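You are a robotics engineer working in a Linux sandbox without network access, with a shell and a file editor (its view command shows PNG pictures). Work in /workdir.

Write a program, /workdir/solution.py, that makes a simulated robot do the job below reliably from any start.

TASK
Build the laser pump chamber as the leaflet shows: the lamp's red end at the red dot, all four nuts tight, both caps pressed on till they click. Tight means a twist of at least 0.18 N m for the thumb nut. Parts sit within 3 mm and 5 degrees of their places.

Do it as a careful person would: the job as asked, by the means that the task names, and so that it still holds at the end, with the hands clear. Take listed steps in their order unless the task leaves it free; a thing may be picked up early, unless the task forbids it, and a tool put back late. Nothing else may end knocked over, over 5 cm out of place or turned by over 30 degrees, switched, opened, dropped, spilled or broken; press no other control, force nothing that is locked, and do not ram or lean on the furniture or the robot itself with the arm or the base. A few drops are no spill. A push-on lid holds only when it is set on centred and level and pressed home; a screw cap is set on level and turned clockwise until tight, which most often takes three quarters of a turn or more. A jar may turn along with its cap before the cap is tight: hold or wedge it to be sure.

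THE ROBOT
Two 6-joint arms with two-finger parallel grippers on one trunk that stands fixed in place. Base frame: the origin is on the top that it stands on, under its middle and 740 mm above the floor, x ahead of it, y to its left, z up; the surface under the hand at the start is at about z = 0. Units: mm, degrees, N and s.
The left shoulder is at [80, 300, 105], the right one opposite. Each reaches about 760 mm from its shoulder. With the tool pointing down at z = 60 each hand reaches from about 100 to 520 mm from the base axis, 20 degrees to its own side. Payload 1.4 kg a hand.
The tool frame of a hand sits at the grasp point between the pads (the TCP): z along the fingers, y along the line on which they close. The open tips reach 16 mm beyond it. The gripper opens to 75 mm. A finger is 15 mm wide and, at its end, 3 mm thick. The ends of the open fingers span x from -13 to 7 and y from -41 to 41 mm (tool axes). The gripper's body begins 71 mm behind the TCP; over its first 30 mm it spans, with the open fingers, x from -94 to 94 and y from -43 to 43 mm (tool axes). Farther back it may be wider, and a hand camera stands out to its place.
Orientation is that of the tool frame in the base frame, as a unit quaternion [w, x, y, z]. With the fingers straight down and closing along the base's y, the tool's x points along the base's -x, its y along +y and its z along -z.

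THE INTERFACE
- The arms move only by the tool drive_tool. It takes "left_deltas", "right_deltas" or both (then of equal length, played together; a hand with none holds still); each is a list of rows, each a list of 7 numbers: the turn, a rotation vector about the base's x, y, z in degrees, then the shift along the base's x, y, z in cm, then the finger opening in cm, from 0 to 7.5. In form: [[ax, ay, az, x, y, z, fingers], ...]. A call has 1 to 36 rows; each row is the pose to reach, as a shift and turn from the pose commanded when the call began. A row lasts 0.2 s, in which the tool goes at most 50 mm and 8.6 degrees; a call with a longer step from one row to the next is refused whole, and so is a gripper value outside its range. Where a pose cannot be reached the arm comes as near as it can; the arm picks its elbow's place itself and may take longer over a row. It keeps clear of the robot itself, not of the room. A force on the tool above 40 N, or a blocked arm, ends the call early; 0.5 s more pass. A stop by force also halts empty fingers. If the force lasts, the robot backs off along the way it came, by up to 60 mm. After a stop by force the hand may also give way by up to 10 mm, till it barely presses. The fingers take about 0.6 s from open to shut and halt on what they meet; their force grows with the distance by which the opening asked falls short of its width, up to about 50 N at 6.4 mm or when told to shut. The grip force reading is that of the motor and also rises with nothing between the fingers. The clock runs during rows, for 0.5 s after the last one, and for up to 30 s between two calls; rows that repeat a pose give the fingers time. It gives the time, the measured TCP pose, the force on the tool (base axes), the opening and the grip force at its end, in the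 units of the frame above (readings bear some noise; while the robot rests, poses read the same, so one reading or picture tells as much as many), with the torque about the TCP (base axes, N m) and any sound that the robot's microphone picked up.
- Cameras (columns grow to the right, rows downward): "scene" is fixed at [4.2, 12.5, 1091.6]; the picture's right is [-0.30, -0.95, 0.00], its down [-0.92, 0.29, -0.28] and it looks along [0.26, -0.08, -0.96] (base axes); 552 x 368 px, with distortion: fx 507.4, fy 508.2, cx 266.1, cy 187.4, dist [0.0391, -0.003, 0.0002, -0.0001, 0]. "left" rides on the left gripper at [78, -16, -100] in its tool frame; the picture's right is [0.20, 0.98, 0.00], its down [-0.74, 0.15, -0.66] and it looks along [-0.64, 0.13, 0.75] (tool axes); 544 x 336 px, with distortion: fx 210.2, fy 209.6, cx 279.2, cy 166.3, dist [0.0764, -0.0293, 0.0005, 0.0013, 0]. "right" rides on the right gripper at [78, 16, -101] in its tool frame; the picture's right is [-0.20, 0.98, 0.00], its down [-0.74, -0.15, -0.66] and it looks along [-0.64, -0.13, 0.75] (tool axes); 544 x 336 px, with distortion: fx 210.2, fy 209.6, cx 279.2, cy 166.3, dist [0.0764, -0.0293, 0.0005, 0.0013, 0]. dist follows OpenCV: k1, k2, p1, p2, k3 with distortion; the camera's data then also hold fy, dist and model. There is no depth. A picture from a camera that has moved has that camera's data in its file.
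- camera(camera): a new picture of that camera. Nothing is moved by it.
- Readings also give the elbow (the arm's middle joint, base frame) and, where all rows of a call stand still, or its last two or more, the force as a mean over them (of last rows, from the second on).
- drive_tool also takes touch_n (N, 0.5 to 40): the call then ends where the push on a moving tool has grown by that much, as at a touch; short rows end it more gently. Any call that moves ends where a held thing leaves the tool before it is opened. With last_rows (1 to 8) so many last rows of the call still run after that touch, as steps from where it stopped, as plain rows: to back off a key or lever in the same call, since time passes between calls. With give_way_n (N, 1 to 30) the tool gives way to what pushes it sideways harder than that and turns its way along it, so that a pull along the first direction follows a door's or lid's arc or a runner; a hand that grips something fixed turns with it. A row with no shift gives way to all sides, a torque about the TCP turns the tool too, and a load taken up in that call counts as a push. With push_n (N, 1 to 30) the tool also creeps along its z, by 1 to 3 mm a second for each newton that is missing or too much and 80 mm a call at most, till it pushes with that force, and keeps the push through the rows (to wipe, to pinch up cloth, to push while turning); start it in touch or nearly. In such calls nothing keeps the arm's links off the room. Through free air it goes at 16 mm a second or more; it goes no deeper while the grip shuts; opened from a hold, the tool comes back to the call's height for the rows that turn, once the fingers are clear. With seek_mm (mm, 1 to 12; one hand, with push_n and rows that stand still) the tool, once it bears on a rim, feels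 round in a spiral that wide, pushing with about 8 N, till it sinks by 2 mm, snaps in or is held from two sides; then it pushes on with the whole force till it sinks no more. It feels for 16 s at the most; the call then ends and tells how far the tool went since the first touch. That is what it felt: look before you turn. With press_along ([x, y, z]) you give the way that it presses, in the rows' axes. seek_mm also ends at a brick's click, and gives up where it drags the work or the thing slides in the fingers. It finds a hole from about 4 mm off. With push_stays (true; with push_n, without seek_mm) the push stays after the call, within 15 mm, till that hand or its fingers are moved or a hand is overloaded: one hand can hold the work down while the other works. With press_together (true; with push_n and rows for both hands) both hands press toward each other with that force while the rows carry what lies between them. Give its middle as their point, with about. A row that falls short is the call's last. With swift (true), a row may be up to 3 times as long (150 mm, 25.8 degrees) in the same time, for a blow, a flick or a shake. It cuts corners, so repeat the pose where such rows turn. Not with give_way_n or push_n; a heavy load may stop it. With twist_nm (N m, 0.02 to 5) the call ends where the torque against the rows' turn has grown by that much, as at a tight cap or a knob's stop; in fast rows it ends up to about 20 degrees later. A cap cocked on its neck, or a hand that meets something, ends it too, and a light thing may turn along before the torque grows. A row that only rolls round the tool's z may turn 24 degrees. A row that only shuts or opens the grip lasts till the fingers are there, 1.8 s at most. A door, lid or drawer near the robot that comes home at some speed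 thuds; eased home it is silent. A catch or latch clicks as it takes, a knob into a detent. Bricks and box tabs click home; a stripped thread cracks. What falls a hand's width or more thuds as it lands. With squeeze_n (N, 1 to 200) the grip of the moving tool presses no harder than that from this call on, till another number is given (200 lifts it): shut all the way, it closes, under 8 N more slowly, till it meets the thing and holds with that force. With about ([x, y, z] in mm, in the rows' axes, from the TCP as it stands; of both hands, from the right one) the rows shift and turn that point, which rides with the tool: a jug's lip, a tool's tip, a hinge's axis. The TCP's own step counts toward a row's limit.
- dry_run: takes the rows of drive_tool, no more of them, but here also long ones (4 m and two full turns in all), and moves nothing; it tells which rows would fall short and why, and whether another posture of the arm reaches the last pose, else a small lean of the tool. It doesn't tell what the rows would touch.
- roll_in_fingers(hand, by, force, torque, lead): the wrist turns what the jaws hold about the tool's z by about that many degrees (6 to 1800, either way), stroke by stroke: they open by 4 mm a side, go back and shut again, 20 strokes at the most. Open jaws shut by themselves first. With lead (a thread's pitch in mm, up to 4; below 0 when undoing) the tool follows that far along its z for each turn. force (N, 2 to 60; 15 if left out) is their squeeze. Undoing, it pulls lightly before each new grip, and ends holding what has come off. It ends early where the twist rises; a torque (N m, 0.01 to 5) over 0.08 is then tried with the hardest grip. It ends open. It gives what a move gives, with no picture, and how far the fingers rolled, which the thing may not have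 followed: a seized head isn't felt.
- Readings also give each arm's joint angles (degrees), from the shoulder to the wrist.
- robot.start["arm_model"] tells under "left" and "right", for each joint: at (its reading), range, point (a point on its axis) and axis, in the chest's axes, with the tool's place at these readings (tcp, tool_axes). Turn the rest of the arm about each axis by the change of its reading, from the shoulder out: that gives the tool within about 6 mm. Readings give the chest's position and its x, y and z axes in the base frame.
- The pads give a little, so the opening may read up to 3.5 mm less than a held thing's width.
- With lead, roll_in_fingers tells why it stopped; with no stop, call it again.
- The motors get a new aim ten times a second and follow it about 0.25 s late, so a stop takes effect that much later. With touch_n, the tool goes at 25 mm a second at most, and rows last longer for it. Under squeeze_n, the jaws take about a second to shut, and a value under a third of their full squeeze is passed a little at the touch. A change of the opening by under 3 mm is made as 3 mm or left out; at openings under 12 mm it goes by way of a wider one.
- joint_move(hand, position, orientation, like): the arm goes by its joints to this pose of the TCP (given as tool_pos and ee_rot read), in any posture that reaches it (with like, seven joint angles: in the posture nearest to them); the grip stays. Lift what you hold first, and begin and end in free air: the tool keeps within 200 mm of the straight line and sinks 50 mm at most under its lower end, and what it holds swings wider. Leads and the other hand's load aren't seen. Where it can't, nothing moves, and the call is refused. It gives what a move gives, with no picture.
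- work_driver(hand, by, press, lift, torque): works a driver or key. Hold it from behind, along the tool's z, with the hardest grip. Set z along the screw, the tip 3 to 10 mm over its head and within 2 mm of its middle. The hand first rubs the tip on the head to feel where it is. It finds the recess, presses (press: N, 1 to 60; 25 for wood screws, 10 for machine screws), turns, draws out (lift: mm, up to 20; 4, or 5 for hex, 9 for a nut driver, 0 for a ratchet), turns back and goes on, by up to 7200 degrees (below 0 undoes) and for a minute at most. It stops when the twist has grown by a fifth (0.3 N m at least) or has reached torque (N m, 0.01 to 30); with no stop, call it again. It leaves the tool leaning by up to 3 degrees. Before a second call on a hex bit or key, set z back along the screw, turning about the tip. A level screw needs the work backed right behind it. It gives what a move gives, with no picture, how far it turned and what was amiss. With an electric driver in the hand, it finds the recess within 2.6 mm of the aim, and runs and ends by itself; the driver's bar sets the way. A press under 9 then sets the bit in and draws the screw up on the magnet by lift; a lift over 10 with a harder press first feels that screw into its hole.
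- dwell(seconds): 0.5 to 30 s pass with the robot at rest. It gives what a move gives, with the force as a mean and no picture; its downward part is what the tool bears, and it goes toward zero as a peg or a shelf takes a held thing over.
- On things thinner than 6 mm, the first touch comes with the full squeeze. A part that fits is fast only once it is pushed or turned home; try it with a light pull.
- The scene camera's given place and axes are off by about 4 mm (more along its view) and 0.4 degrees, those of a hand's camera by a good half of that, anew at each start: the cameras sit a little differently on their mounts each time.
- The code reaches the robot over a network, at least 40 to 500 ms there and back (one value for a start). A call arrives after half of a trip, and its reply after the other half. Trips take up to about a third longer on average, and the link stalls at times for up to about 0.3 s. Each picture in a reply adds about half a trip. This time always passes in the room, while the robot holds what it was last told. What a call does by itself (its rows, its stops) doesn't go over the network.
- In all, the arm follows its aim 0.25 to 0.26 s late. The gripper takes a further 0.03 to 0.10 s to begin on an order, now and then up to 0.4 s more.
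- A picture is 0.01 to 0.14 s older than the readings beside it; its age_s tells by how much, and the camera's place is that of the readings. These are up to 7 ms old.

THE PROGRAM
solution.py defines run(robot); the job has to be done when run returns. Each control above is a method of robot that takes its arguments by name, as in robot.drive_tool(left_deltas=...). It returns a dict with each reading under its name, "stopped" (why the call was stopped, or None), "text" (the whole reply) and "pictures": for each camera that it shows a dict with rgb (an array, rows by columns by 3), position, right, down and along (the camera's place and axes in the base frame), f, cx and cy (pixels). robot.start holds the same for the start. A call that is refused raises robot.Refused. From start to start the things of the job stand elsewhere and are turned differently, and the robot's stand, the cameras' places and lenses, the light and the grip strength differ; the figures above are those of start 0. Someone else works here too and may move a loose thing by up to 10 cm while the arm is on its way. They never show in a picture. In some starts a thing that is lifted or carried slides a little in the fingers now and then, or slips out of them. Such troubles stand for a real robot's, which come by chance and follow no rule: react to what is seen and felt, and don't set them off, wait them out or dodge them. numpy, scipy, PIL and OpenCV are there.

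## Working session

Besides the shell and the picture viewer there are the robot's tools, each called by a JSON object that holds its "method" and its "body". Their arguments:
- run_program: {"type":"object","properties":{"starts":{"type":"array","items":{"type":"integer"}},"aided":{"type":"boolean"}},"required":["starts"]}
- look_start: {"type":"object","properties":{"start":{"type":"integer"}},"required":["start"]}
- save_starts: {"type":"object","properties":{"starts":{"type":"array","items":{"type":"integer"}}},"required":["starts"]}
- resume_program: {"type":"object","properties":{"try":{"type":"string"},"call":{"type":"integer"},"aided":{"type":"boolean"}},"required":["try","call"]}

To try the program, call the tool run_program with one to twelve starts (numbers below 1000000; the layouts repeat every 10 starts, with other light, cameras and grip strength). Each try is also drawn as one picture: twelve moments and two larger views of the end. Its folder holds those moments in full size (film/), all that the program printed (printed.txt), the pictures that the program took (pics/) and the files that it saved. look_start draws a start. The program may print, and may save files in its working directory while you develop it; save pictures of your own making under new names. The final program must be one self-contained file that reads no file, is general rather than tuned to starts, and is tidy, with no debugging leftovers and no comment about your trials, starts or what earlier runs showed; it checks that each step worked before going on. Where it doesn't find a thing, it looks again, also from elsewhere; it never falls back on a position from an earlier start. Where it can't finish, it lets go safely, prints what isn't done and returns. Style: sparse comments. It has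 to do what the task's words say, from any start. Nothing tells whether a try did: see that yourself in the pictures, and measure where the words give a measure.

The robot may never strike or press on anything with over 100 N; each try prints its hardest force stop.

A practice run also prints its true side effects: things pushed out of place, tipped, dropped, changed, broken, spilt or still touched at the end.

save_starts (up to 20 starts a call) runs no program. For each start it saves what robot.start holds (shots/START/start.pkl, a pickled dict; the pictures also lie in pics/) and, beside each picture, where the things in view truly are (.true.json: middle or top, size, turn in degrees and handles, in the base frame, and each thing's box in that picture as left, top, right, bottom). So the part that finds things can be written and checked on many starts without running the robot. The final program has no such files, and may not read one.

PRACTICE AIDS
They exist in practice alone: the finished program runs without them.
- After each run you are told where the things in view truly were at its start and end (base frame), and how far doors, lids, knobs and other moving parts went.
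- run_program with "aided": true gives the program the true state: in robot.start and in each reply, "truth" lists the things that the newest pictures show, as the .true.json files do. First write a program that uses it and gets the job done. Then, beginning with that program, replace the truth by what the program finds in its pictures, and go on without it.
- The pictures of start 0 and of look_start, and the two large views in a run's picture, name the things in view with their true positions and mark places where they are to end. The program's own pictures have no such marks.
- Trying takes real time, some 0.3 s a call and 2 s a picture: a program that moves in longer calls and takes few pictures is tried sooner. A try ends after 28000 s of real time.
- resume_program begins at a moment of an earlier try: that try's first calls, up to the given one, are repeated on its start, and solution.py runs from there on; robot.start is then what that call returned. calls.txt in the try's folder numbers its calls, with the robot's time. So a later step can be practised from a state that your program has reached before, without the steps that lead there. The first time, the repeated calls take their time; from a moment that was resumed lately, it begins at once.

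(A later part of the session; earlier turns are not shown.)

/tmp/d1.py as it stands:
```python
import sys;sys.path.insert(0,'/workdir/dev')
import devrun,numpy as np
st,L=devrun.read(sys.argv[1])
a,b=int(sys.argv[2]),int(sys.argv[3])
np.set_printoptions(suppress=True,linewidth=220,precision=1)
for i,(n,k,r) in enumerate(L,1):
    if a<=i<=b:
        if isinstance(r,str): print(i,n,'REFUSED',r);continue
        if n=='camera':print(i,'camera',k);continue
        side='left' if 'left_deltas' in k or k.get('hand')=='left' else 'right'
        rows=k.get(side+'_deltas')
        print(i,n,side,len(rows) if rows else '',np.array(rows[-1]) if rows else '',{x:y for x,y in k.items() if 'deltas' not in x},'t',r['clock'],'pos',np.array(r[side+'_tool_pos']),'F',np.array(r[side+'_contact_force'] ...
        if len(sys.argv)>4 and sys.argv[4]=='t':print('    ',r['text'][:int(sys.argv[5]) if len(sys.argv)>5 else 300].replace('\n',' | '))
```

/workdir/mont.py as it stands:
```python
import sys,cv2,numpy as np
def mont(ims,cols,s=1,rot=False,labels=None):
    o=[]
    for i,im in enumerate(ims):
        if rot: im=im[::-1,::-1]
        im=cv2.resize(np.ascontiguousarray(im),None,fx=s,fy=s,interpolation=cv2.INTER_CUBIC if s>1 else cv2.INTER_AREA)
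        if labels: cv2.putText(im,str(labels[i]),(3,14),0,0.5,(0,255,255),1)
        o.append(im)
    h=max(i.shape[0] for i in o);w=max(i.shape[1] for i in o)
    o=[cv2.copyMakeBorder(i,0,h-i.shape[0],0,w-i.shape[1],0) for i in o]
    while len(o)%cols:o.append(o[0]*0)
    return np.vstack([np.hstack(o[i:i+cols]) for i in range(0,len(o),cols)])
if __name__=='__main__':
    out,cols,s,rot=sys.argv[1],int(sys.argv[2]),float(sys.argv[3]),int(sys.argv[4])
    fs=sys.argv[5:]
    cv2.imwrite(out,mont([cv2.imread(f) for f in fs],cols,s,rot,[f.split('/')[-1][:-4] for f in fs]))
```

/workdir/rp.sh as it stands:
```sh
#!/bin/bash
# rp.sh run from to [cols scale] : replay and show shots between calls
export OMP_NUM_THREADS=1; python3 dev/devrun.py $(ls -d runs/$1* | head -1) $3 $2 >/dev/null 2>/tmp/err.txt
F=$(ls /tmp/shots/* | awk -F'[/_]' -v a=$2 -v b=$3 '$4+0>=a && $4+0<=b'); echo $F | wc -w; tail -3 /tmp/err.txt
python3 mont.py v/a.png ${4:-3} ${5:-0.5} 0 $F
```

{"method": "run_program", "body": {"starts": [18,0,2], "aided": true}}

```text
start 18: the program ran to its end; ended at 486 s after 217 calls; force stops 0; side effects: none; picture: runs/019_start18/film.png
truly, at the start (base frame, mm): tube saddle middle [206.0, -105.0, 12.0], turned -109.0 degrees; tube clamp middle [349.0, -267.0, 9.0], turned -113.0 degrees; tube saddle middle [235.0, -182.0, 12.0], turned -101.0 degrees; tube clamp middle [335.0, -345.0, 9.0], turned -122.0 degrees; flat reflector middle [449.0, 198.0, 7.0], turned 28.0 degrees; arched reflector middle [461.0, 327.0, 15.0], turned 5.0 degrees; laser rod middle [339.0, 270.0, 20.0], turned -104.0 degrees; arc lamp middle [292.0, 281.0, 20.0], turned -104.0 degrees; chamber cover middle [471.0, -267.0, 13.0], turned -90.0 degrees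; thumb nut middle [496.0, 6.0, 8.0], turned -105.0 degrees; thumb nut middle [437.0, -11.0, 8.0], turned -92.0 degrees; thumb nut middle [468.0, -58.0, 8.0], turned -82.0 degrees; thumb nut middle [353.0, -170.0, 8.0], turned -58.0 degrees; blue port cap middle [434.0, 41.0, 11.0], turned -105.0 degrees; orange port cap middle [442.0, 112.0, 11.0], turned -99.0 degrees; tube rest middle [316.0, 275.0, 10.0], turned -104.0 degrees
truly, at the end (base frame, mm): tube saddle middle [333.0, 54.0, 32.0], turned -91.0 degrees; tube clamp middle [349.0, -267.0, 9.0], turned -113.0 degrees; tube saddle middle [333.0, -54.0, 32.0], turned -90.0 degrees; tube clamp middle [335.0, -345.0, 9.0], turned -122.0 degrees; flat reflector middle [333.0, 0.0, 27.0], turned -90.0 degrees; arched reflector middle [461.0, 327.0, 15.0], turned 5.0 degrees; laser rod middle [346.0, 0.0, 44.0], turned 90.0 degrees; arc lamp middle [292.0, 281.0, 20.0], turned -104.0 degrees; chamber cover middle [471.0, -267.0, 13.0], turned -90.0 degrees; thumb nut middle [496.0, 6.0, 8.0], turned -105.0 degrees; thumb nut middle [437.0, -11.0, 8.0], turned -92.0 degrees; thumb nut middle [468.0, -58.0, 8.0], turned -82.0 degrees; thumb nut middle [353.0, -170.0, 8.0], turned -58.0 degrees; blue port cap middle [434.0, 41.0, 11.0], turned -105.0 degrees; orange port cap middle [442.0, 112.0, 11.0], turned -99.0 degrees; tube rest middle [316.0, 275.0, 10.0], turned -104.0 degrees
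Trouble with the lamp: the right arm was held up on its way.
Trouble with the lamp: the right arm was held up on its way.
Trouble with the lamp: the right arm was held up on its way.
Trouble with the lamp: the right arm was held up on its way.
Trouble with the lamp: the right arm was held up on its way.
Trouble with the lamp: the right arm was held up on its way.
Trouble with the lamp: the right arm was held up on its way.
ate)
        ~~^^^^^^^^^^^^^^^^^^
  File "/workdir/dev/devrun.py", line 43, in go
    else:G['run'](robot)
         ~~~~~~~~^^^^^^^
  File "/workdir/dev/p6_job.py", line 424, in run
    Job(robot).work()
    ~~~~~~~~~~~~~~~^^
  File "/workdir/dev/p6_job.py", line 419, in work
    self.park(arm)
    ~~~~~~~~~^^^^^
  File "/workdir/dev/p6_job.py", line 85, in park
    self.go(arm, station(arm, *PARK))
    ~~~~~~~^^^^^^^^^^^^^^^^^^^^^^^^^^
  File "/workdir/dev/p6_job.py", line 114, in go
    raise Retry(f'the {arm.side} arm was held up on its way')
job.Retry: the right arm was held up on its way

start 0: the program ran to its end; ended at 1021 s after 465 calls; force stops 0; side effects: none; picture: runs/019_start0/film.png
truly, at the start (base frame, mm): tube saddle middle [202.0, -166.0, 12.0], turned -84.0 degrees; tube clamp middle [298.0, -282.0, 9.0], turned -78.0 degrees; tube saddle middle [279.0, -215.0, 12.0], turned -84.0 degrees; tube clamp middle [265.0, -351.0, 9.0], turned -87.0 degrees; flat reflector middle [442.0, 209.0, 7.0], turned -14.0 degrees; arched reflector middle [441.0, 345.0, 15.0], turned -6.0 degrees; laser rod middle [331.0, 272.0, 20.0], turned -111.0 degrees; arc lamp middle [286.0, 289.0, 20.0], turned -111.0 degrees; chamber cover middle [449.0, -284.0, 13.0], turned -91.0 degrees; thumb nut middle [451.0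, 44.0, 8.0], turned -65.0 degrees; thumb nut middle [485.0, -23.0, 8.0], turned -90.0 degrees; thumb nut middle [365.0, -160.0, 8.0], turned -78.0 degrees; thumb nut middle [422.0, -155.0, 8.0], turned -119.0 degrees; blue port cap middle [448.0, 90.0, 11.0], turned -98.0 degrees; orange port cap middle [443.0, 134.0, 11.0], turned -112.0 degrees; tube rest middle [309.0, 281.0, 10.0], turned -111.0 degrees
truly, at the end (base frame, mm): tube saddle middle [334.0, 55.0, 32.0], turned -90.0 degrees; tube saddle middle [333.0, -54.0, 32.0], turned -90.0 degrees; laser rod middle [346.0, -1.0, 44.0], turned 90.0 degrees; arc lamp middle [320.0, 0.0, 44.0], turned -90.0 degrees; chamber cover middle [333.0, -1.0, 75.0], turned -90.0 degrees; thumb nut middle [297.0, 54.0, 83.0], turned -152.0 degrees; thumb nut middle [369.0, 54.0, 83.0], turned -175.0 degrees; thumb nut middle [297.0, -54.0, 83.0], turned -143.0 degrees; thumb nut middle [369.0, -54.0, 83.0], turned 150.0 degrees; blue port cap middle [363.0, 107.0, 32.0], turned -24.0 degrees; orange port cap middle [363.0, -107.0, 32.0], turned 175.0 degrees; tube rest middle [310.0, 280.0, 10.0], turned -112.0 degrees; pump chamber leaflet middle [625.0, 9.0, 133.0], turned -89.0 degrees
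Trouble with the far right thumb nut: a move was refused: row 26 steps farther than a row can; nothing moved.
Trouble with the near left thumb nut: a move was refused: row 26 steps farther than a row can; nothing moved.
Trouble with the far left thumb nut: a move was refused: row 26 steps farther than a row can; nothing moved.
Trouble with the near right thumb nut: a move was refused: row 26 steps farther than a row can; nothing moved.
Trouble with the orange cap: the orange cap does not go into its seat.
Not done: []

start 2: the program ran to its end; ended at 583 s after 334 calls; force stops 5, the hardest at 59 N; side effects: none; picture: runs/019_start2/film.png
truly, at the start (base frame, mm): tube saddle middle [297.0, -221.0, 12.0], turned -92.0 degrees; tube clamp middle [425.0, -228.0, 9.0], turned -107.0 degrees; tube saddle middle [264.0, -285.0, 12.0], turned -90.0 degrees; tube clamp middle [344.0, -345.0, 9.0], turned -82.0 degrees; flat reflector middle [454.0, 124.0, 7.0], turned -1.0 degrees; arched reflector middle [348.0, 282.0, 15.0], turned 7.0 degrees; laser rod middle [227.0, 99.0, 20.0], turned -97.0 degrees; arc lamp middle [179.0, 105.0, 20.0], turned -97.0 degrees; chamber cover middle [464.0, -337.0, 13.0], turned -87.0 degrees; thumb nut middle [452.0, 15.0, 8.0], turned -70.0 degrees; thumb nut middle [462.0, -47.0, 8.0], turned -96.0 degrees; thumb nut middle [452.0, -108.0, 8.0], turned -124.0 degrees; thumb nut middle [495.0, -159.0, 8.0], turned -70.0 degrees; blue port cap middle [351.0, 141.0, 11.0], turned -69.0 degrees; orange port cap middle [499.0, 59.0, 11.0], turned -110.0 degrees; push knob middle [383.0, 500.0, 9.0], turned -90.0 degrees
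truly, at the end (base frame, mm): tube saddle middle [333.0, -104.0, 32.0], turned -90.0 degrees; tube clamp middle [333.0, 5.0, 53.0], turned -90.0 degrees; tube saddle middle [333.0, 5.0, 32.0], turned -90.0 degrees; tube clamp middle [332.0, -104.0, 53.0], turned -90.0 degrees; flat reflector middle [333.0, -50.0, 27.0], turned -90.0 degrees; arched reflector middle [333.0, -50.0, 46.0], turned -90.0 degrees; laser rod middle [346.0, -51.0, 44.0], turned -90.0 degrees; arc lamp middle [320.0, -50.0, 44.0], turned -90.0 degrees; chamber cover middle [333.0, -50.0, 75.0], turned -90.0 degrees; thumb nut middle [452.0, 15.0, 8.0], turned -70.0 degrees; thumb nut middle [297.0, 4.0, 83.0], turned -119.0 degrees; thumb nut middle [369.0, -104.0, 83.0], turned 113.0 degrees; thumb nut middle [459.0, -118.0, 8.0], turned -43.0 degrees; blue port cap middle [351.0, 141.0, 11.0], turned -69.0 degrees; orange port cap middle [499.0, 59.0, 11.0], turned -110.0 degrees; push knob middle [383.0, 500.0, 9.0], turned -90.0 degrees
Trouble with the right saddle: the saddle is not where it was.
Trouble with the far right thumb nut: a move was refused: row 26 steps farther than a row can; nothing moved.
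Trouble with the near left thumb nut: the thumb nut slipped out of the fingers.
Trouble with the near left thumb nut: a move was refused: row 25 steps farther than a row can; nothing moved.
Trouble with the near left thumb nut: the right arm was held up on its way.
Trouble with the near left thumb nut: the right arm was held up on its way.
Trouble with the near left thumb nut: the right arm was held up on its way.
Trouble with the near left thumb nut: the right arm was held up on its way.
Trouble with the near left thumb nut: the right arm was held up on its way.
)
    ~~~~~~~^^^^^^^^^^^^^^^^^^^^^^^^^^
  File "/workdir/dev/p6_job.py", line 110, in go
    arm.play(np.vstack([rise, path, fall]), 32)
    ~~~~~~~~^^^^^^^^^^^^^^^^^^^^^^^^^^^^^^^^^^^
  File "/workdir/dev/p4_arm.py", line 83, in play
    self.drive(rows[i:i + 35], **options)
    ~~~~~~~~~~^^^^^^^^^^^^^^^^^^^^^^^^^^^
  File "/workdir/dev/p4_arm.py", line 68, in drive
    self.take(reply)
    ~~~~~~~~~^^^^^^^
  File "/workdir/dev/p4_arm.py", line 48, in take
    raise Retry(f'the {kind.name} slipped out of the fingers', self.pose @ self.held)
job.Retry: the thumb nut slipped out of the fingers
```

```bash
cd /workdir; grep -v CHECKP runs/019_start0/notes.txt | cut -c1-170 | grep -v "refit\|gripped" | sed -n 1,200p
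```

```text
#19 mount 0.96 [-0.8 0.8 0.4 -0.0 -0.1 -0.1]
#38 mount 0.91 [1.7 2.4 1.7 -0.0 -0.0 -0.0]
#38 base 0.55 [1.6 0.3 -1.1 0.2 -2.2 0.5]
#38 world [337.5 1.1 20.2] 533.00 [('saddle', [205.0, -164.0, -0.0], 5), ('thumb nut', [489.0, -26.0, -0.0], 0), ('thumb nut', [367.0, -161.0, -1.0], 0), ('thumb nut', [4
#39 plan saddle 2.36 right 0.03 [0.0 0.0 23.0] 5.14 -1.26
#47 hold saddle 0.90 [0.1 -0.0 0.3 0.1 -0.1 0.1] 17.60 Terr[-0.6 2.0 0.9]y-84t0
#50 hold saddle 0.92 [-0.1 -0.0 0.1 0.1 -0.1 -0.1] 17.60 Terr[3.7 0.9 -0.0]y-90t0
#52   down 59.20 [-0.4 0.8 -54.0 0.4 -0.3 0.1]
#53   down 46.60 [-0.3 0.6 -45.6 0.1 -0.2 0.2]
#54   rub 46.60 [0.3 -0.2 -40.2 -0.1 0.1 0.0]
#56   home [0.7 -0.5 1.7 -0.1 0.2 -0.1]
#57 hold saddle 0.88 [-0.1 -0.1 0.1 0.1 -0.3 0.1] 17.60 Terr[2.9 2.0 -1.2]y-90t0
#57   seated [0.4 0.1 1.4 -0.1 0.5 -0.0]
#61 PLACED right saddle 0.91 True [-0.3 -0.3 -0.3 0.1 -0.1 -0.3] T[333.0 -54.0 32.0]y-90t0
#64 plan saddle 5.51 right 9.99 [-22.8 0.0 23.7] 4.75 -1.26
#74 hold saddle 0.83 [-0.1 0.1 0.6 -0.0 -0.2 0.0] 17.80 Terr[1.9 4.1 0.4]y-84t0
#77 hold saddle 0.80 [-0.1 -0.0 0.1 -0.0 0.0 0.0] 17.80 Terr[6.1 1.1 -0.3]y-90t1
#79   down 59.20 [0.5 -0.5 -54.5 0.2 0.0 -0.2]
#80   down 46.60 [-0.1 -0.5 -45.2 -0.0 0.2 -0.1]
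#81   rub 46.60 [0.6 0.3 -40.3 -0.3 0.3 -0.0]
#83   home [1.0 0.1 1.6 -0.3 0.3 -0.1]
#84 hold saddle 0.86 [-0.3 -0.1 0.1 0.0 -0.3 0.0] 17.80 Terr[6.2 0.7 -0.6]y-90t0
#84   seated [0.1 0.2 1.1 -0.4 0.6 -0.0]
#88 PLACED left saddle 0.90 True [-0.1 -0.4 -0.1 0.2 0.1 -0.1] T[333.0 53.0 32.0]y-90t0
#90 plan flat reflector 3.64 left 0.07 [0.0 16.0 19.5] -16.17 -91.26
#100 hold flat reflector 0.60 [0.1 0.4 0.2 0.2 -0.0 0.1] 53.80 Terr[9.5 -0.7 -0.2]y-14t1
#103   wide [-0.6 0.0 0.3 0.3 1.1 0.6] 0.46 [-1.7 0.0 1.7 0.2 0.3 0.5] 0.49
#103 hold flat reflector 0.46 [-0.6 0.0 0.3 0.3 1.1 0.6] 53.80 Terr[5.3 -0.1 -1.6]y-90t2
#105   down 24 [-0.6 1.1 -22.3 0.3 0.4 0.0]
#106   rub 24 [0.5 1.2 -16.6 0.1 0.0 0.0]
#108   home [-0.4 1.7 -1.2 0.5 0.4 -0.1]
#109 base 0.57 [-0.3 -0.8 -0.6 0.2 0.2 -0.2]
#109   wide [-0.4 -0.2 0.7 0.1 0.3 0.3] 0.43 [2.4 0.1 -3.4 0.2 2.3 0.3] 0.47
#109 hold flat reflector 0.43 [-0.4 -0.2 0.7 0.1 0.3 0.3] 53.80 Terr[5.4 -1.3 -2.3]y-89t1
#109   seated [-0.5 1.8 -1.0 0.3 0.2 0.2]
#113 PLACED flat reflector 0.49 True [-0.1 0.1 0.3 0.6 -0.3 0.2] T[333.0 1.0 27.0]y-90t0
#114 plan laser rod 3.00 left 0.13 [-0.0 0.0 11.0] 67.17 -91.26
#125 hold laser rod 0.57 [0.1 -0.0 -0.1 -0.0 -0.0 -0.0] 9.40 Terr[9.9 1.2 0.3]y-111t5
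#128 hold laser rod 0.61 [0.5 -0.3 0.5 0.0 -1.4 -0.3] 9.40 Terr[5.1 1.9 1.5]y90t7
#130   down 8 [-0.0 0.7 -4.7 0.2 0.1 -0.0]
#131   rub 8 [0.6 1.0 -2.0 0.1 0.3 -0.2]
#132   home [0.5 1.7 -0.6 0.4 0.3 -0.0]
#133 hold laser rod 0.62 [-0.4 0.1 0.3 -0.0 -0.5 0.4] 9.40 Terr[4.1 1.0 0.6]y90t6
#133   seated [-0.0 1.1 -0.6 0.8 -0.0 0.2]
#137 PLACED laser rod 0.63 True [0.8 -0.6 0.9 0.0 -0.0 0.0] T[347.0 -1.0 44.0]y90t8
#138 plan lamp 3.25 left 0.20 [0.0 0.0 11.0] -112.84 -91.26
#148 hold lamp 0.52 [0.1 -0.1 0.3 0.0 -0.5 -0.1] 9.40 Terr[9.8 2.2 -1.3]y-112t8
#151 hold lamp 0.55 [0.2 -0.0 0.1 -0.0 0.7 0.2] 9.40 Terr[4.6 0.8 -1.2]y-90t8
#153   down 8 [0.5 0.1 -2.5 -0.3 0.1 0.1]
#154   home [0.1 0.6 2.4 0.0 0.2 0.0]
#155   wide [-0.0 0.4 0.1 0.0 -0.4 -0.1] 0.48 [-0.1 0.4 0.6 -0.0 -0.2 -0.1] 0.49
#155 hold lamp 0.48 [-0.0 0.4 0.1 0.0 -0.4 -0.1] 9.40 Terr[4.6 -0.0 -2.1]y-90t8
#155   seated [-0.2 0.4 2.3 0.3 0.0 -0.1]
#159 PLACED lamp 0.45 True [-0.3 0.1 -1.7 -0.3 0.0 -0.1] T[320.0 1.0 44.0]y-90t9
#160 plan arched reflector 2.34 left 0.04 [0.0 0.0 30.0] -9.46 -91.26
#169 hold arched reflector 0.55 [-0.8 0.0 -0.3 -0.2 -0.2 -0.1] 53.80 Terr[12.2 -0.2 1.0]y-6t1
#172 hold arched reflector 0.60 [-0.0 0.2 0.4 -0.3 0.3 -0.1] 53.60 Terr[5.5 1.7 -0.8]y-90t1
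#174   down 21 [0.3 -0.2 -17.2 -0.1 0.1 0.1]
#175   down 14 [0.7 -0.7 -12.0 -0.2 0.0 0.1]
#176   rub 14 [0.4 -2.4 -11.4 -0.3 0.4 0.1]
#177   rub 14 [0.2 -1.8 -12.0 0.2 0.4 0.1]
#178   rub 14 [-0.1 -0.3 -11.4 0.1 0.1 -0.1]
#179   rub 14 [-0.7 -0.5 -4.2 -0.0 -0.2 -0.1]
#180   home [-0.0 0.1 0.5 0.3 0.2 -0.1]
#181 hold arched reflector 0.58 [0.2 0.1 -0.3 -0.0 0.4 0.0] 53.60 Terr[4.7 0.6 -1.2]y-90t0
#181   seated [-0.6 -0.3 -0.2 -0.1 0.2 -0.2]
#185 PLACED arched reflector 0.66 True [0.9 0.4 0.0 0.1 0.2 0.1] T[334.0 1.0 46.0]y-90t0
#187 plan clamp 4.93 right 0.04 [39.0 0.0 20.0] 10.43 -1.26
#197 hold clamp 0.52 [0.0 0.3 0.1 0.1 0.0 0.3] 17.20 Terr[-1.2 2.8 -0.7]y-78t0
#200 hold clamp 0.74 [0.3 -0.1 -0.5 0.0 0.6 -0.1] 17.00 Terr[3.2 1.2 -0.3]y-90t1
#202   down 35.20 [0.5 -0.3 -29.3 0.0 -0.3 -0.1]
#203   down 22.60 [-0.5 -1.1 -18.2 -0.1 -0.1 -0.1]
#205   home [0.7 -0.4 1.4 -0.2 0.1 -0.2]
#206 hold clamp 0.81 [-0.2 -0.1 0.6 -0.2 -0.7 -0.1] 17.00 Terr[3.9 0.8 -1.0]y-90t1
#206   seated [0.4 0.1 1.3 -0.5 0.7 -0.2]
#210 PLACED right clamp 0.72 True [-0.4 -0.5 -0.2 0.1 -0.2 0.1] T[333.0 -54.0 53.0]y-90t0
#212 plan clamp 7.73 right 15.93 [43.4 -0.0 20.9] 1.63 178.74
#222 hold clamp 0.60 [-0.4 -0.0 -0.6 0.1 -0.2 -0.4] 17.30 Terr[-2.6 2.1 0.6]y-86t1
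#226 hold clamp 0.68 [0.4 -0.1 -0.7 0.1 0.5 0.1] 17.20 Terr[6.6 -0.3 0.9]y91t1
#228   down 35.20 [1.1 0.2 -30.8 0.0 0.3 -0.2]
#229   down 22.60 [0.6 -0.4 -21.9 -0.1 0.5 -0.1]
#230   rub 22.60 [0.8 -0.7 -16.5 -0.3 0.3 0.0]
#232   home [1.0 -1.1 1.0 -0.2 0.1 -0.1]
#233 hold clamp 0.85 [0.8 0.3 -0.8 0.3 0.2 0.1] 17.20 Terr[5.7 0.4 1.0]y90t1
#233   seated [-0.0 -0.6 -0.4 -0.7 0.2 0.1]
#237 PLACED left clamp 0.85 True [1.0 -0.6 1.5 0.3 -0.1 -0.3] T[334.0 54.0 53.0]y90t0
#238 plan cover 3.02 right 5.05 [1.4 0.0 27.4] -2.72 -1.26
#247 hold cover 0.81 [0.2 0.1 -0.6 0.2 0.1 -0.1] 43.70 Terr[-0.8 -1.3 -0.4]y-91t1
#250 hold cover 0.81 [-0.0 -0.0 -0.0 0.1 -0.1 0.0] 43.70 Terr[5.2 0.4 -0.2]y-90t0
#252   down 17.20 [0.9 -0.4 -10.6 0.3 -0.1 -0.1]
#253   down 4.60 [1.1 -0.5 -4.5 -0.2 0.3 -0.1]
#254   rub 4.60 [0.8 0.1 0.1 0.0 0.0 0.0]
#255   home [0.9 0.2 1.4 -0.0 0.0 -0.2]
#256 hold cover 0.79 [-0.0 -0.1 -0.1 -0.2 -0.1 -0.0] 43.70 Terr[4.0 1.5 -0.4]y-90t0
#256   seated [0.5 0.5 0.5 -0.2 0.3 -0.1]
#260 PLACED cover 0.84 True [-0.2 -0.8 -0.2 -0.1 -0.2 -0.1] T[333.0 -1.0 75.0]y-90t0
#261 plan thumb nut 3.42 right 5.02 [-1.3 -0.4 19.4] 15.00 88.74
#270 hold thumb nut 0.64 [-0.7 0.0 -0.1 0.0 0.7 -0.0] 24.20 Terr[0.6 -0.7 0.3]y-119t1
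#273 hold thumb nut 0.84 [-0.2 -0.1 0.4 -0.1 2.0 0.0] 24.20 Terr[4.3 -0.5 -0.7]y-45t1
#273   BLOCKED 7.62 87.17
#275   down 9.20 [-1.5 -0.3 -8.1 -0.2 0.4 0.3]
#276   rub 9.20 [-1.7 -0.9 -7.9 -0.8 1.1 -0.0]
#277   rub 9.20 [-1.9 0.8 -7.7 -0.5 1.0 0.1]
#278   rub 9.20 [-0.7 -0.0 -4.4 -0.2 -0.1 0.0]
#279   home [0.2 -1.1 -4.2 -0.4 0.1 -0.0]
#279   window 26 3
#282   pulled 1.62
#285 REFUSED row 26 steps farther than a row can; nothing moved
#285 PRINT Trouble with the far right thumb nut: a move was refused: row 26 steps farther than a row can; nothing moved.
#287 plan thumb nut 3.56 left 0.04 [0.0 0.0 19.0] -75.00 -1.26
#297   wide [0.7 -0.1 0.3 -0.0 -0.9 -0.0] 0.49 [-0.5 0.2 3.4 0.1 5.9 -0.0] 0.66
#297 hold thumb nut 0.66 [-0.5 0.2 3.4 0.1 5.9 -0.0] 24.50 Terr[7.6 -3.7 -2.1]y-65t1
#300 hold thumb nut 0.73 [0.2 0.0 0.2 -0.0 -0.5 0.0] 24.40 Terr[7.9 1.8 -2.0]y11t7
#302   down 9.20 [-0.9 0.2 -5.3 0.2 0.3 -0.1]
#303   home [-1.1 0.6 -3.8 0.3 0.4 -0.1]
#303   window 26 3
#306   pulled 1.64
#309 REFUSED row 26 steps farther than a row can; nothing moved
#309 PRINT Trouble with the near left thumb nut: a move was refused: row 26 steps farther than a row can; nothing moved.
#310 plan thumb nut 7.08 left 20.00 [-1.4 5.3 19.9] -75.00 13.74
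#321   wide [-2.2 -0.1 -0.9 -0.0 -0.7 0.0] 0.49 [-3.9 -0.0 0.6 0.0 3.2 -0.0] 0.66
#321 hold thumb nut 0.66 [-3.9 -0.0 0.6 0.0 3.2 -0.0] 24.40 Terr[4.0 -5.4 -2.9]y-89t1
#324 hold thumb nut 0.74 [0.0 0.0 0.1 -0.0 0.3 0.0] 24.40 Terr[8.1 1.6 -1.4]y0t3
#326   down 9.20 [0.4 0.8 -8.1 -0.1 0.1 0.2]
#327   rub 9.20 [-1.4 0.3 -5.2 0.0 0.6 -0.1]
#328   home [-1.4 -0.0 -4.1 0.1 0.3 0.2]
#328   window 26 3
#331   pulled 2.91
#334 REFUSED row 26 steps farther than a row can; nothing moved
#334 PRINT Trouble with the far left thumb nut: a move was refused: row 26 steps farther than a row can; nothing moved.
#336 plan thumb nut 2.91 right 0.02 [-0.0 0.0 19.0] 0.00 103.74
#345 hold thumb nut 0.68 [-1.2 0.0 -0.6 0.1 0.1 0.0] 24.40 Terr[0.3 0.2 0.6]y-77t0
#348 hold thumb nut 0.75 [-0.2 0.0 -0.0 0.0 0.1 0.0] 24.40 Terr[4.4 0.7 0.2]y27t0
#348   BLOCKED 0.23 86.81
#350   down 9.20 [0.4 -0.5 -6.1 -0.2 0.1 -0.3]
#351   home [0.4 -0.5 -5.7 -0.3 0.2 -0.3]
#351   window 26 2
#354   pulled 2.52
#357 REFUSED row 26 steps farther than a row can; nothing moved
#357 PRINT Trouble with the near right thumb nut: a move was refused: row 26 steps farther than a row can; nothing moved.
#359 plan blue cap 3.02 left 0.05 [0.0 0.0 22.0] -29.99 43.74
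#369 hold blue cap 0.69 [-0.6 -0.0 -0.0 -0.0 -0.5 -0.0] 16.60 Terr[7.8 -1.9 -2.3]y-98t0
#372 hold blue cap 0.66 [-0.3 -0.0 0.1 0.0 -0.1 0.0] 16.60 Terr[7.5 0.6 -2.5]y-24t0
#374   down 14.00 [-1.1 -0.5 -11.9 -0.1 0.1 -0.4]
#375   rub 14.00 [-0.2 0.5 -10.9 0.3 0.5 -0.1]
#376   rub 14.00 [-0.7 -1.0 -4.5 -0.5 0.1 -0.0]
#377   home [-0.3 -0.5 -0.9 -0.5 0.1 -0.1]
#378   press 8.50 [-0.3 -2.7 1.9 -1.1 -0.2 -0.1] [-1.1 0.8 7.5]
#379   press 14.00 [-0.3 -4.3 2.9 -0.6 0.0 -0.1] [1.6 -0.6 12.8]
#380   press 19.50 [0.2 -5.7 4.2 -0.3 0.0 0.1] [0.9 -1.5 16.8]
#381 EVENT snap None False
#381   press 25.00 [1.2 -6.3 6.3 -0.2 -0.2 0.0] [0.2 -2.8 20.6]
#386 PLACED blue cap 0.45 False [0.9 1.4 -0.2 -0.2 -0.2 0.0] T[363.0 107.0 32.0]y-24t0
#387 plan orange cap 5.79 left 15.02 [-3.6 2.1 22.9] -30.00 -106.26
#396 hold orange cap 0.55 [-1.0 0.1 -0.4 0.0 1.0 -0.0] 16.80 Terr[8.7 -0.3 1.2]y-112t1
#397 arrived [-0.9 -0.1 9.9 -1.4 -1.4 -0.2] [4.7 -7.6 1.8]
#399   wide [1.1 0.1 0.4 0.0 -0.7 -0.0] 0.40 [-2.5 -0.0 4.8 0.0 3.9 -0.0] 0.51
#399 hold orange cap 0.51 [-2.5 -0.0 4.8 0.0 3.9 -0.0] 16.80 Terr[2.3 -4.5 -4.9]y172t3
#401   down 14.00 [1.1 0.2 -10.1 -0.3 -0.0 0.2]
#403   home [-1.1 1.0 -8.2 0.6 0.6 0.1]
#404   AGAIN Terr[-0.6 -5.7 -5.5]y172t5
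#408   wide [0.0 0.0 0.0 0.0 0.0 0.0] 0.00 [0.0 0.0 0.0 0.0 0.0 0.0] 0.00
#408 hold orange cap 0.00 [0.0 0.0 0.0 0.0 0.0 0.0] 16.80 Terr[1.6 -4.7 -3.2]y172t1
#410   down 14.00 [1.3 -0.7 -8.9 -0.2 -0.1 -0.1]
#411   home [-0.5 0.0 -7.8 0.5 0.5 -0.1]
#412   AGAIN Terr[-0.3 -4.7 -5.9]y172t6
#416   wide [0.0 0.0 0.0 0.0 0.0 0.0] 0.00 [0.0 0.0 0.0 0.0 0.0 0.0] 0.00
#416 hold orange cap 0.00 [0.0 0.0 0.0 0.0 0.0 0.0] 16.80 Terr[2.4 -4.3 -3.5]y173t0
#418   down 14.00 [0.5 1.0 -10.3 -0.0 0.2 0.1]
#420   home [0.2 3.2 -8.1 1.1 0.3 0.1]
#421   AGAIN Terr[0.0 -5.0 -5.5]y173t6
#425   wide [0.0 0.0 0.0 0.0 0.0 0.0] 0.00 [0.0 0.0 0.0 0.0 0.0 0.0] 0.00
#425 hold orange cap 0.00 [0.0 0.0 0.0 0.0 0.0 0.0] 16.80 Terr[2.9 -5.1 -3.1]y172t1
#427   down 14.00 [0.2 0.1 -9.2 0.0 -0.2 0.2]
#428   home [-1.7 0.4 -8.0 0.7 0.6 0.0]
#429   AGAIN Terr[-0.1 -5.1 -5.7]y173t6
#431 PRINT Trouble with the orange cap: the orange cap does not go into its seat.
#437 plan orange cap 5.78 left 15.10 [-3.6 2.1 22.9] -30.00 -106.26
#448 hold orange cap 0.55 [-0.4 0.1 -0.3 0.0 1.2 -0.0] 16.90 Terr[9.1 -0.3 -0.2]y-110t1
#451   wide [0.8 0.0 0.3 -0.0 -0.8 0.0] 0.48 [1.4 0.1 0.2 0.0 5.3 -0.0] 0.57
#451 hold orange cap 0.57 [1.4 0.1 0.2 0.0 5.3 -0.0] 16.90 Terr[3.4 -0.3 -2.4]y174t3
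#451   BLOCKED 21.29 41.17
#453   down 14.00 [0.6 0.3 -9.1 -0.2 -0.0 -0.0]
#454   home [0.6 1.0 -2.3 0.2 0.0 0.1]
#455   press 8.50 [0.9 -0.8 2.1 -0.5 -0.5 -0.1] [0.2 -0.3 4.9]
#456   press 14.00 [1.4 -2.2 4.5 -0.6 -0.0 -0.2] [1.5 -3.4 12.7]
#457   press 19.50 [2.0 -3.2 6.5 -0.3 -0.1 -0.2] [-0.1 -1.5 14.7]
#458 EVENT snap None False
#458   press 25.00 [3.5 -4.4 10.4 -0.4 -0.4 -0.0] [2.1 -3.7 19.7]
#463 PLACED orange cap 0 False [0.0 -0.0 0.0 0.0 0.0 -0.0] T[363.0 -107.0 32.0]y175t0
#465 PRINT Not done: []
#465 cpu 40.26
```

```bash
cd /workdir && grep -n "world" runs/019_start18/notes.txt | cut -c1-900; sed -n '/PLACED laser/,$p' runs/019_start18/notes.txt | head -14 | cut -c1-170; echo; grep -v CHECKP runs/019_start2/notes.txt | cut -c1-170 | grep "PRINT\|EVENT\|AGAIN\|wide\|arrived\|BLOCK"|head -40; sed -n '/near left thumb nut: the thumb nut slipped/,$p' runs/019_start2/notes.txt | head -24 | cut -c1-170
```

```text
3:#38 world [337.6 1.6 20.2] 542.00 [('arched reflector', [472.0, 326.0, -0.0], 94), ('saddle', [236.0, -180.0, -1.0], 168), ('saddle', [210.0, -102.0, -0.0], 160), ('orange cap', [450.0, 111.0, -1.0], 0), ('thumb nut', [472.0, -59.0, -1.0], 0), ('blue cap', [441.0, 41.0, -2.0], 0), ('thumb nut', [442.0, -11.0, -1.0], 0), ('thumb nut', [500.0, 5.0, -0.0], 0), ('thumb nut', [355.0, -170.0, -1.0], 0), ('flat reflector', [457.0, 198.0, -1.0], 116), ('clamp', [349.0, -268.0, -1.0], 157), ('cover', [472.0, -269.0, -1.0], -1), ('laser rod', [350.0, 273.0, 19.0], 165), ('clamp', [336.0, -346.0, -1.0], 147)]
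#136 PLACED laser rod 0.79 True [0.2 0.3 0.4 -0.3 0.0 -0.3] T[346.0 0.0 44.0]y90t9
#136 CHECKPOINT
#139 search right [385.0 -280.0 118.0] 0
#141 search right [225.0 -260.0 140.0] 0
#143 search right [225.0 -130.0 135.0] 0
#145 search right [335.0 -54.0 115.0] 0
#147 search right [335.0 -40.0 114.0] 0
#149 search right [335.0 -70.0 115.0] 0
#151 search right [345.0 0.0 115.0] 0
#153 search right [420.0 -60.0 125.0] 0
#155 search right [430.0 -220.0 130.0] 0
#156 arrived [-16.3 -17.2 -4.9 -3.2 3.5 -1.7] [6.2 10.3 4.6]
#156 PRINT Trouble with the lamp: the right arm was held up on its way.
#157 arrived [16.1 18.7 1.6 2.6 -2.7 2.0] [2.3 -0.9 1.0]

#41 PRINT Trouble with the right saddle: the saddle is not where it was.
#298 PRINT Trouble with the far right thumb nut: a move was refused: row 26 steps farther than a row can; nothing moved.
#311 EVENT None stopped in row 7 (right hand): the held thing left the tool; the commanded pose is now the False
#311 PRINT Trouble with the near left thumb nut: the thumb nut slipped out of the fingers.
#328 PRINT Trouble with the near left thumb nut: a move was refused: row 25 steps farther than a row can; nothing moved.
#329 EVENT None stopped in row 6 (right hand): the force on the tool passed its limit at 57 N (the reading False
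#329 arrived [160.4 -49.4 -52.0 -3.8 -16.8 -8.7] [1.6 2.4 3.5]
#329 PRINT Trouble with the near left thumb nut: the right arm was held up on its way.
#330 EVENT None stopped in row 6 (right hand): the force on the tool passed its limit at 56 N (the reading False
#330 arrived [159.9 -49.0 -52.2 -5.7 -18.7 -5.3] [2.7 4.2 3.8]
#330 PRINT Trouble with the near left thumb nut: the right arm was held up on its way.
#331 EVENT None stopped in row 6 (right hand): the force on the tool passed its limit at 48 N (the reading False
#331 arrived [158.1 -48.1 -52.2 -6.1 -19.0 -3.8] [1.6 1.5 -2.4]
#331 PRINT Trouble with the near left thumb nut: the right arm was held up on its way.
#332 EVENT None stopped in row 6 (right hand): the force on the tool passed its limit at 59 N (the reading False
#332 arrived [159.5 -48.4 -52.8 -7.1 -20.4 -1.0] [2.3 3.8 4.2]
#332 PRINT Trouble with the near left thumb nut: the right arm was held up on its way.
#333 EVENT None stopped in row 6 (right hand): the force on the tool passed its limit at 48 N (the reading False
#333 arrived [155.7 -47.6 -52.7 -7.2 -19.7 -1.7] [-5.7 -4.2 -3.6]
#333 PRINT Trouble with the near left thumb nut: the right arm was held up on its way.
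#334 EVENT None stopped in row 10 (right hand): the held thing left the tool; the commanded pose is now th False
#311 PRINT Trouble with the near left thumb nut: the thumb nut slipped out of the fingers.
#312 plan thumb nut 5.04 right 0.03 [0.0 0.0 19.0] 120.00 149.66
#314 refit thumb nut 0.73 1.00 0.95 [0.7 0.4 -0.1 0.0 0.0 0.0] Terr[3.0 0.1 -1.2]y-96t0
#317 refit thumb nut 0.64 1.00 0.94 [-0.3 -0.5 0.2 0.0 0.0 0.0] Terr[2.7 -0.4 -1.0]y-96t0
#319 gripped [-0.8 -2.0 -4.2 -0.1 0.4 -0.7] [-0.2 -0.0 0.4 -0.2 -0.1 0.1] 24.60
#321 hold thumb nut 0.63 [-0.7 -0.0 -0.3 0.0 -0.5 -0.0] 24.60 Terr[1.8 0.7 -0.7]y-97t0
#324 hold thumb nut 0.75 [0.0 0.0 -0.1 0.0 -0.3 -0.0] 24.60 Terr[3.4 1.5 -0.1]y-67t1
#326   down 9.20 [0.2 0.3 -5.9 -0.0 0.1 -0.1]
#327   home [0.4 0.4 -5.6 -0.3 0.2 -0.2]
#327   window 26 1
#328 REFUSED row 25 steps farther than a row can; nothing moved
#328 PRINT Trouble with the near left thumb nut: a move was refused: row 25 steps farther than a row can; nothing moved.
#329 EVENT None stopped in row 6 (right hand): the force on the tool passed its limit at 57 N (the reading False
#329 arrived [160.4 -49.4 -52.0 -3.8 -16.8 -8.7] [1.6 2.4 3.5]
#329 PRINT Trouble with the near left thumb nut: the right arm was held up on its way.
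#330 EVENT None stopped in row 6 (right hand): the force on the tool passed its limit at 56 N (the reading False
#330 arrived [159.9 -49.0 -52.2 -5.7 -18.7 -5.3] [2.7 4.2 3.8]
#330 PRINT Trouble with the near left thumb nut: the right arm was held up on its way.
#331 EVENT None stopped in row 6 (right hand): the force on the tool passed its limit at 48 N (the reading False
#331 arrived [158.1 -48.1 -52.2 -6.1 -19.0 -3.8] [1.6 1.5 -2.4]
#331 PRINT Trouble with the near left thumb nut: the right arm was held up on its way.
#332 EVENT None stopped in row 6 (right hand): the force on the tool passed its limit at 59 N (the reading False
#332 arrived [159.5 -48.4 -52.8 -7.1 -20.4 -1.0] [2.3 3.8 4.2]
#332 PRINT Trouble with the near left thumb nut: the right arm was held up on its way.
```

```bash
cd /workdir && ./rp.sh 019_start0 296 452 4 0.33; ls /tmp/shots | tr '\n' ' '
```

```text
26
0289_3.jpg 0292_4.jpg 0297_7.jpg 0300_8.jpg 0313_16.jpg 0316_17.jpg 0321_20.jpg 0324_21.jpg 0338_30.jpg 0341_31.jpg 0345_33.jpg 0348_34.jpg 0361_43.jpg 0364_44.jpg 0369_46.jpg 0372_47.jpg 0386_57.jpg 0389_61.jpg 0392_62.jpg 0396_64.jpg 0399_67.jpg 0408_72.jpg 0416_77.jpg 0425_82.jpg 0440_88.jpg 0443_89.jpg 0448_91.jpg 0451_93.jpg 
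```

View /workdir/v/a.png

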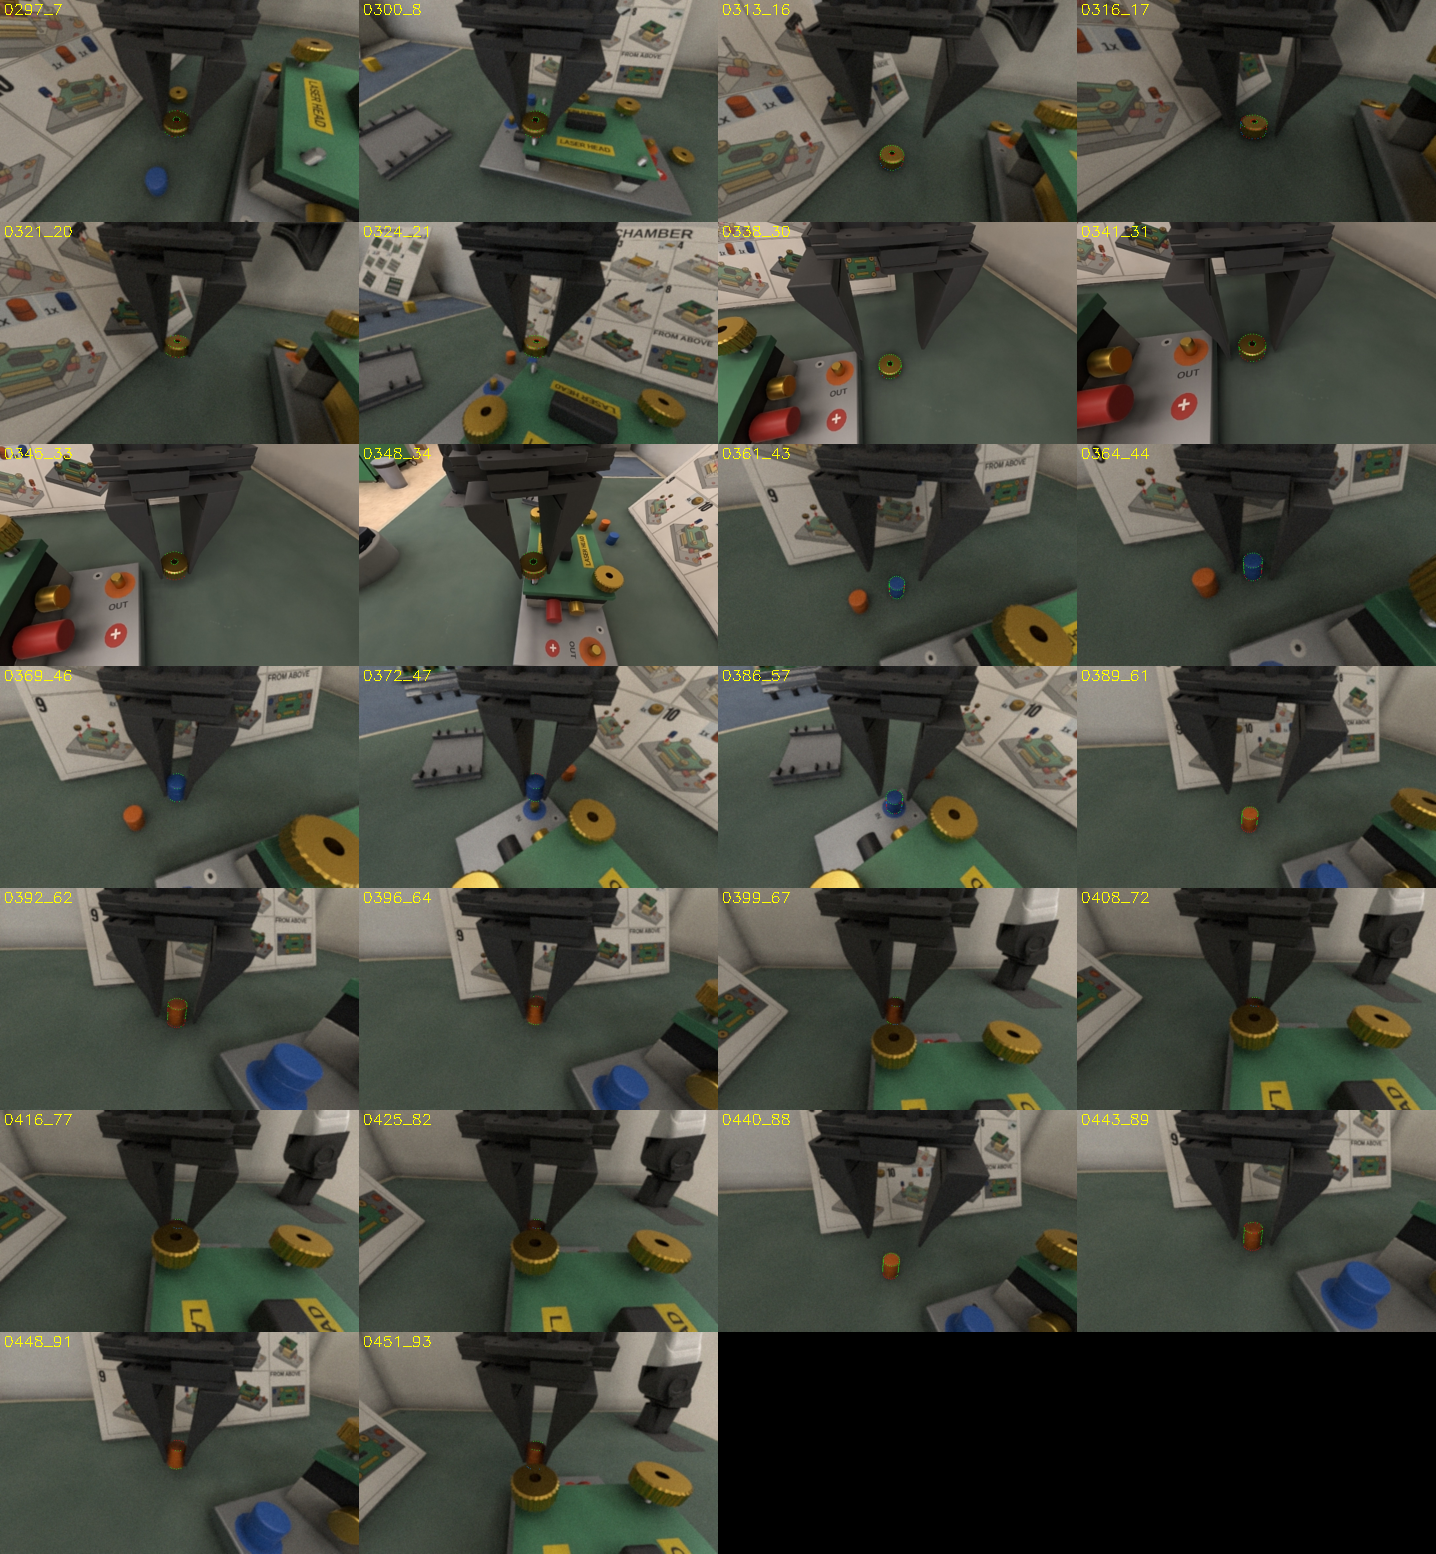

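```bash
cd /workdir && python3 mont.py v/a.png 4 0.62 0 $(for s in 18 0 1 2 3 4 5 6 7 9; do ls shots/$s/pics/*scene*.png | head -1; done) $(ls runs/019_start18/film/* | tail -2); python3 dev/d1.py runs/019_start18 154 158 q | cut -c1-300
```

```text
154 drive_tool right 8 [  0.7  -2.9 -20.5   1.5 -16.2   0.5   7.5] {} t 353.2 pos [ 429.  -220.6  127.8] F [2.4 0.1 0.6] M [0.03, 0.0, -0.01] gap 74.9 q [11.  19.4  0.  80.4 65.7 90.3 11.4]  
155 camera {'camera': 'right'}
156 drive_tool right 10 [  0.2  13.3   0.6 -12.8 -18.1  -0.3   7.5] {} t 357.2 pos [ 318.6 -383.8  130.3] F [ 6.2 10.3  4.6] M [-0.99, 0.35, 0.24] gap 74.2 q [-19.    6.7   0.   95.8  75.1  83.1 -20.5]  
157 drive_tool right 6 [-3.   1.7 -1.7  6.6 10.4 -1.2  7.5] {} t 359.5 pos [ 367.7 -300.3  116.4] F [ 2.3 -0.9  1. ] M [0.04, 0.08, 0.03] gap 74.9 q [-0.3 17.3  0.  86.5 76.  90.   1.8]  
158 drive_tool right 2 [ 2.7 -2.8  2.2  1.7  2.1  0.2  7.5] {} t 360.9 pos [ 383.5 -281.9  117.6] F [-3.9 -0.2 -1.6] M [0.0, -0.01, 0.03] gap 74.9 q [ 1.9 18.9  0.  83.8 74.8 88.   2. ]  
```

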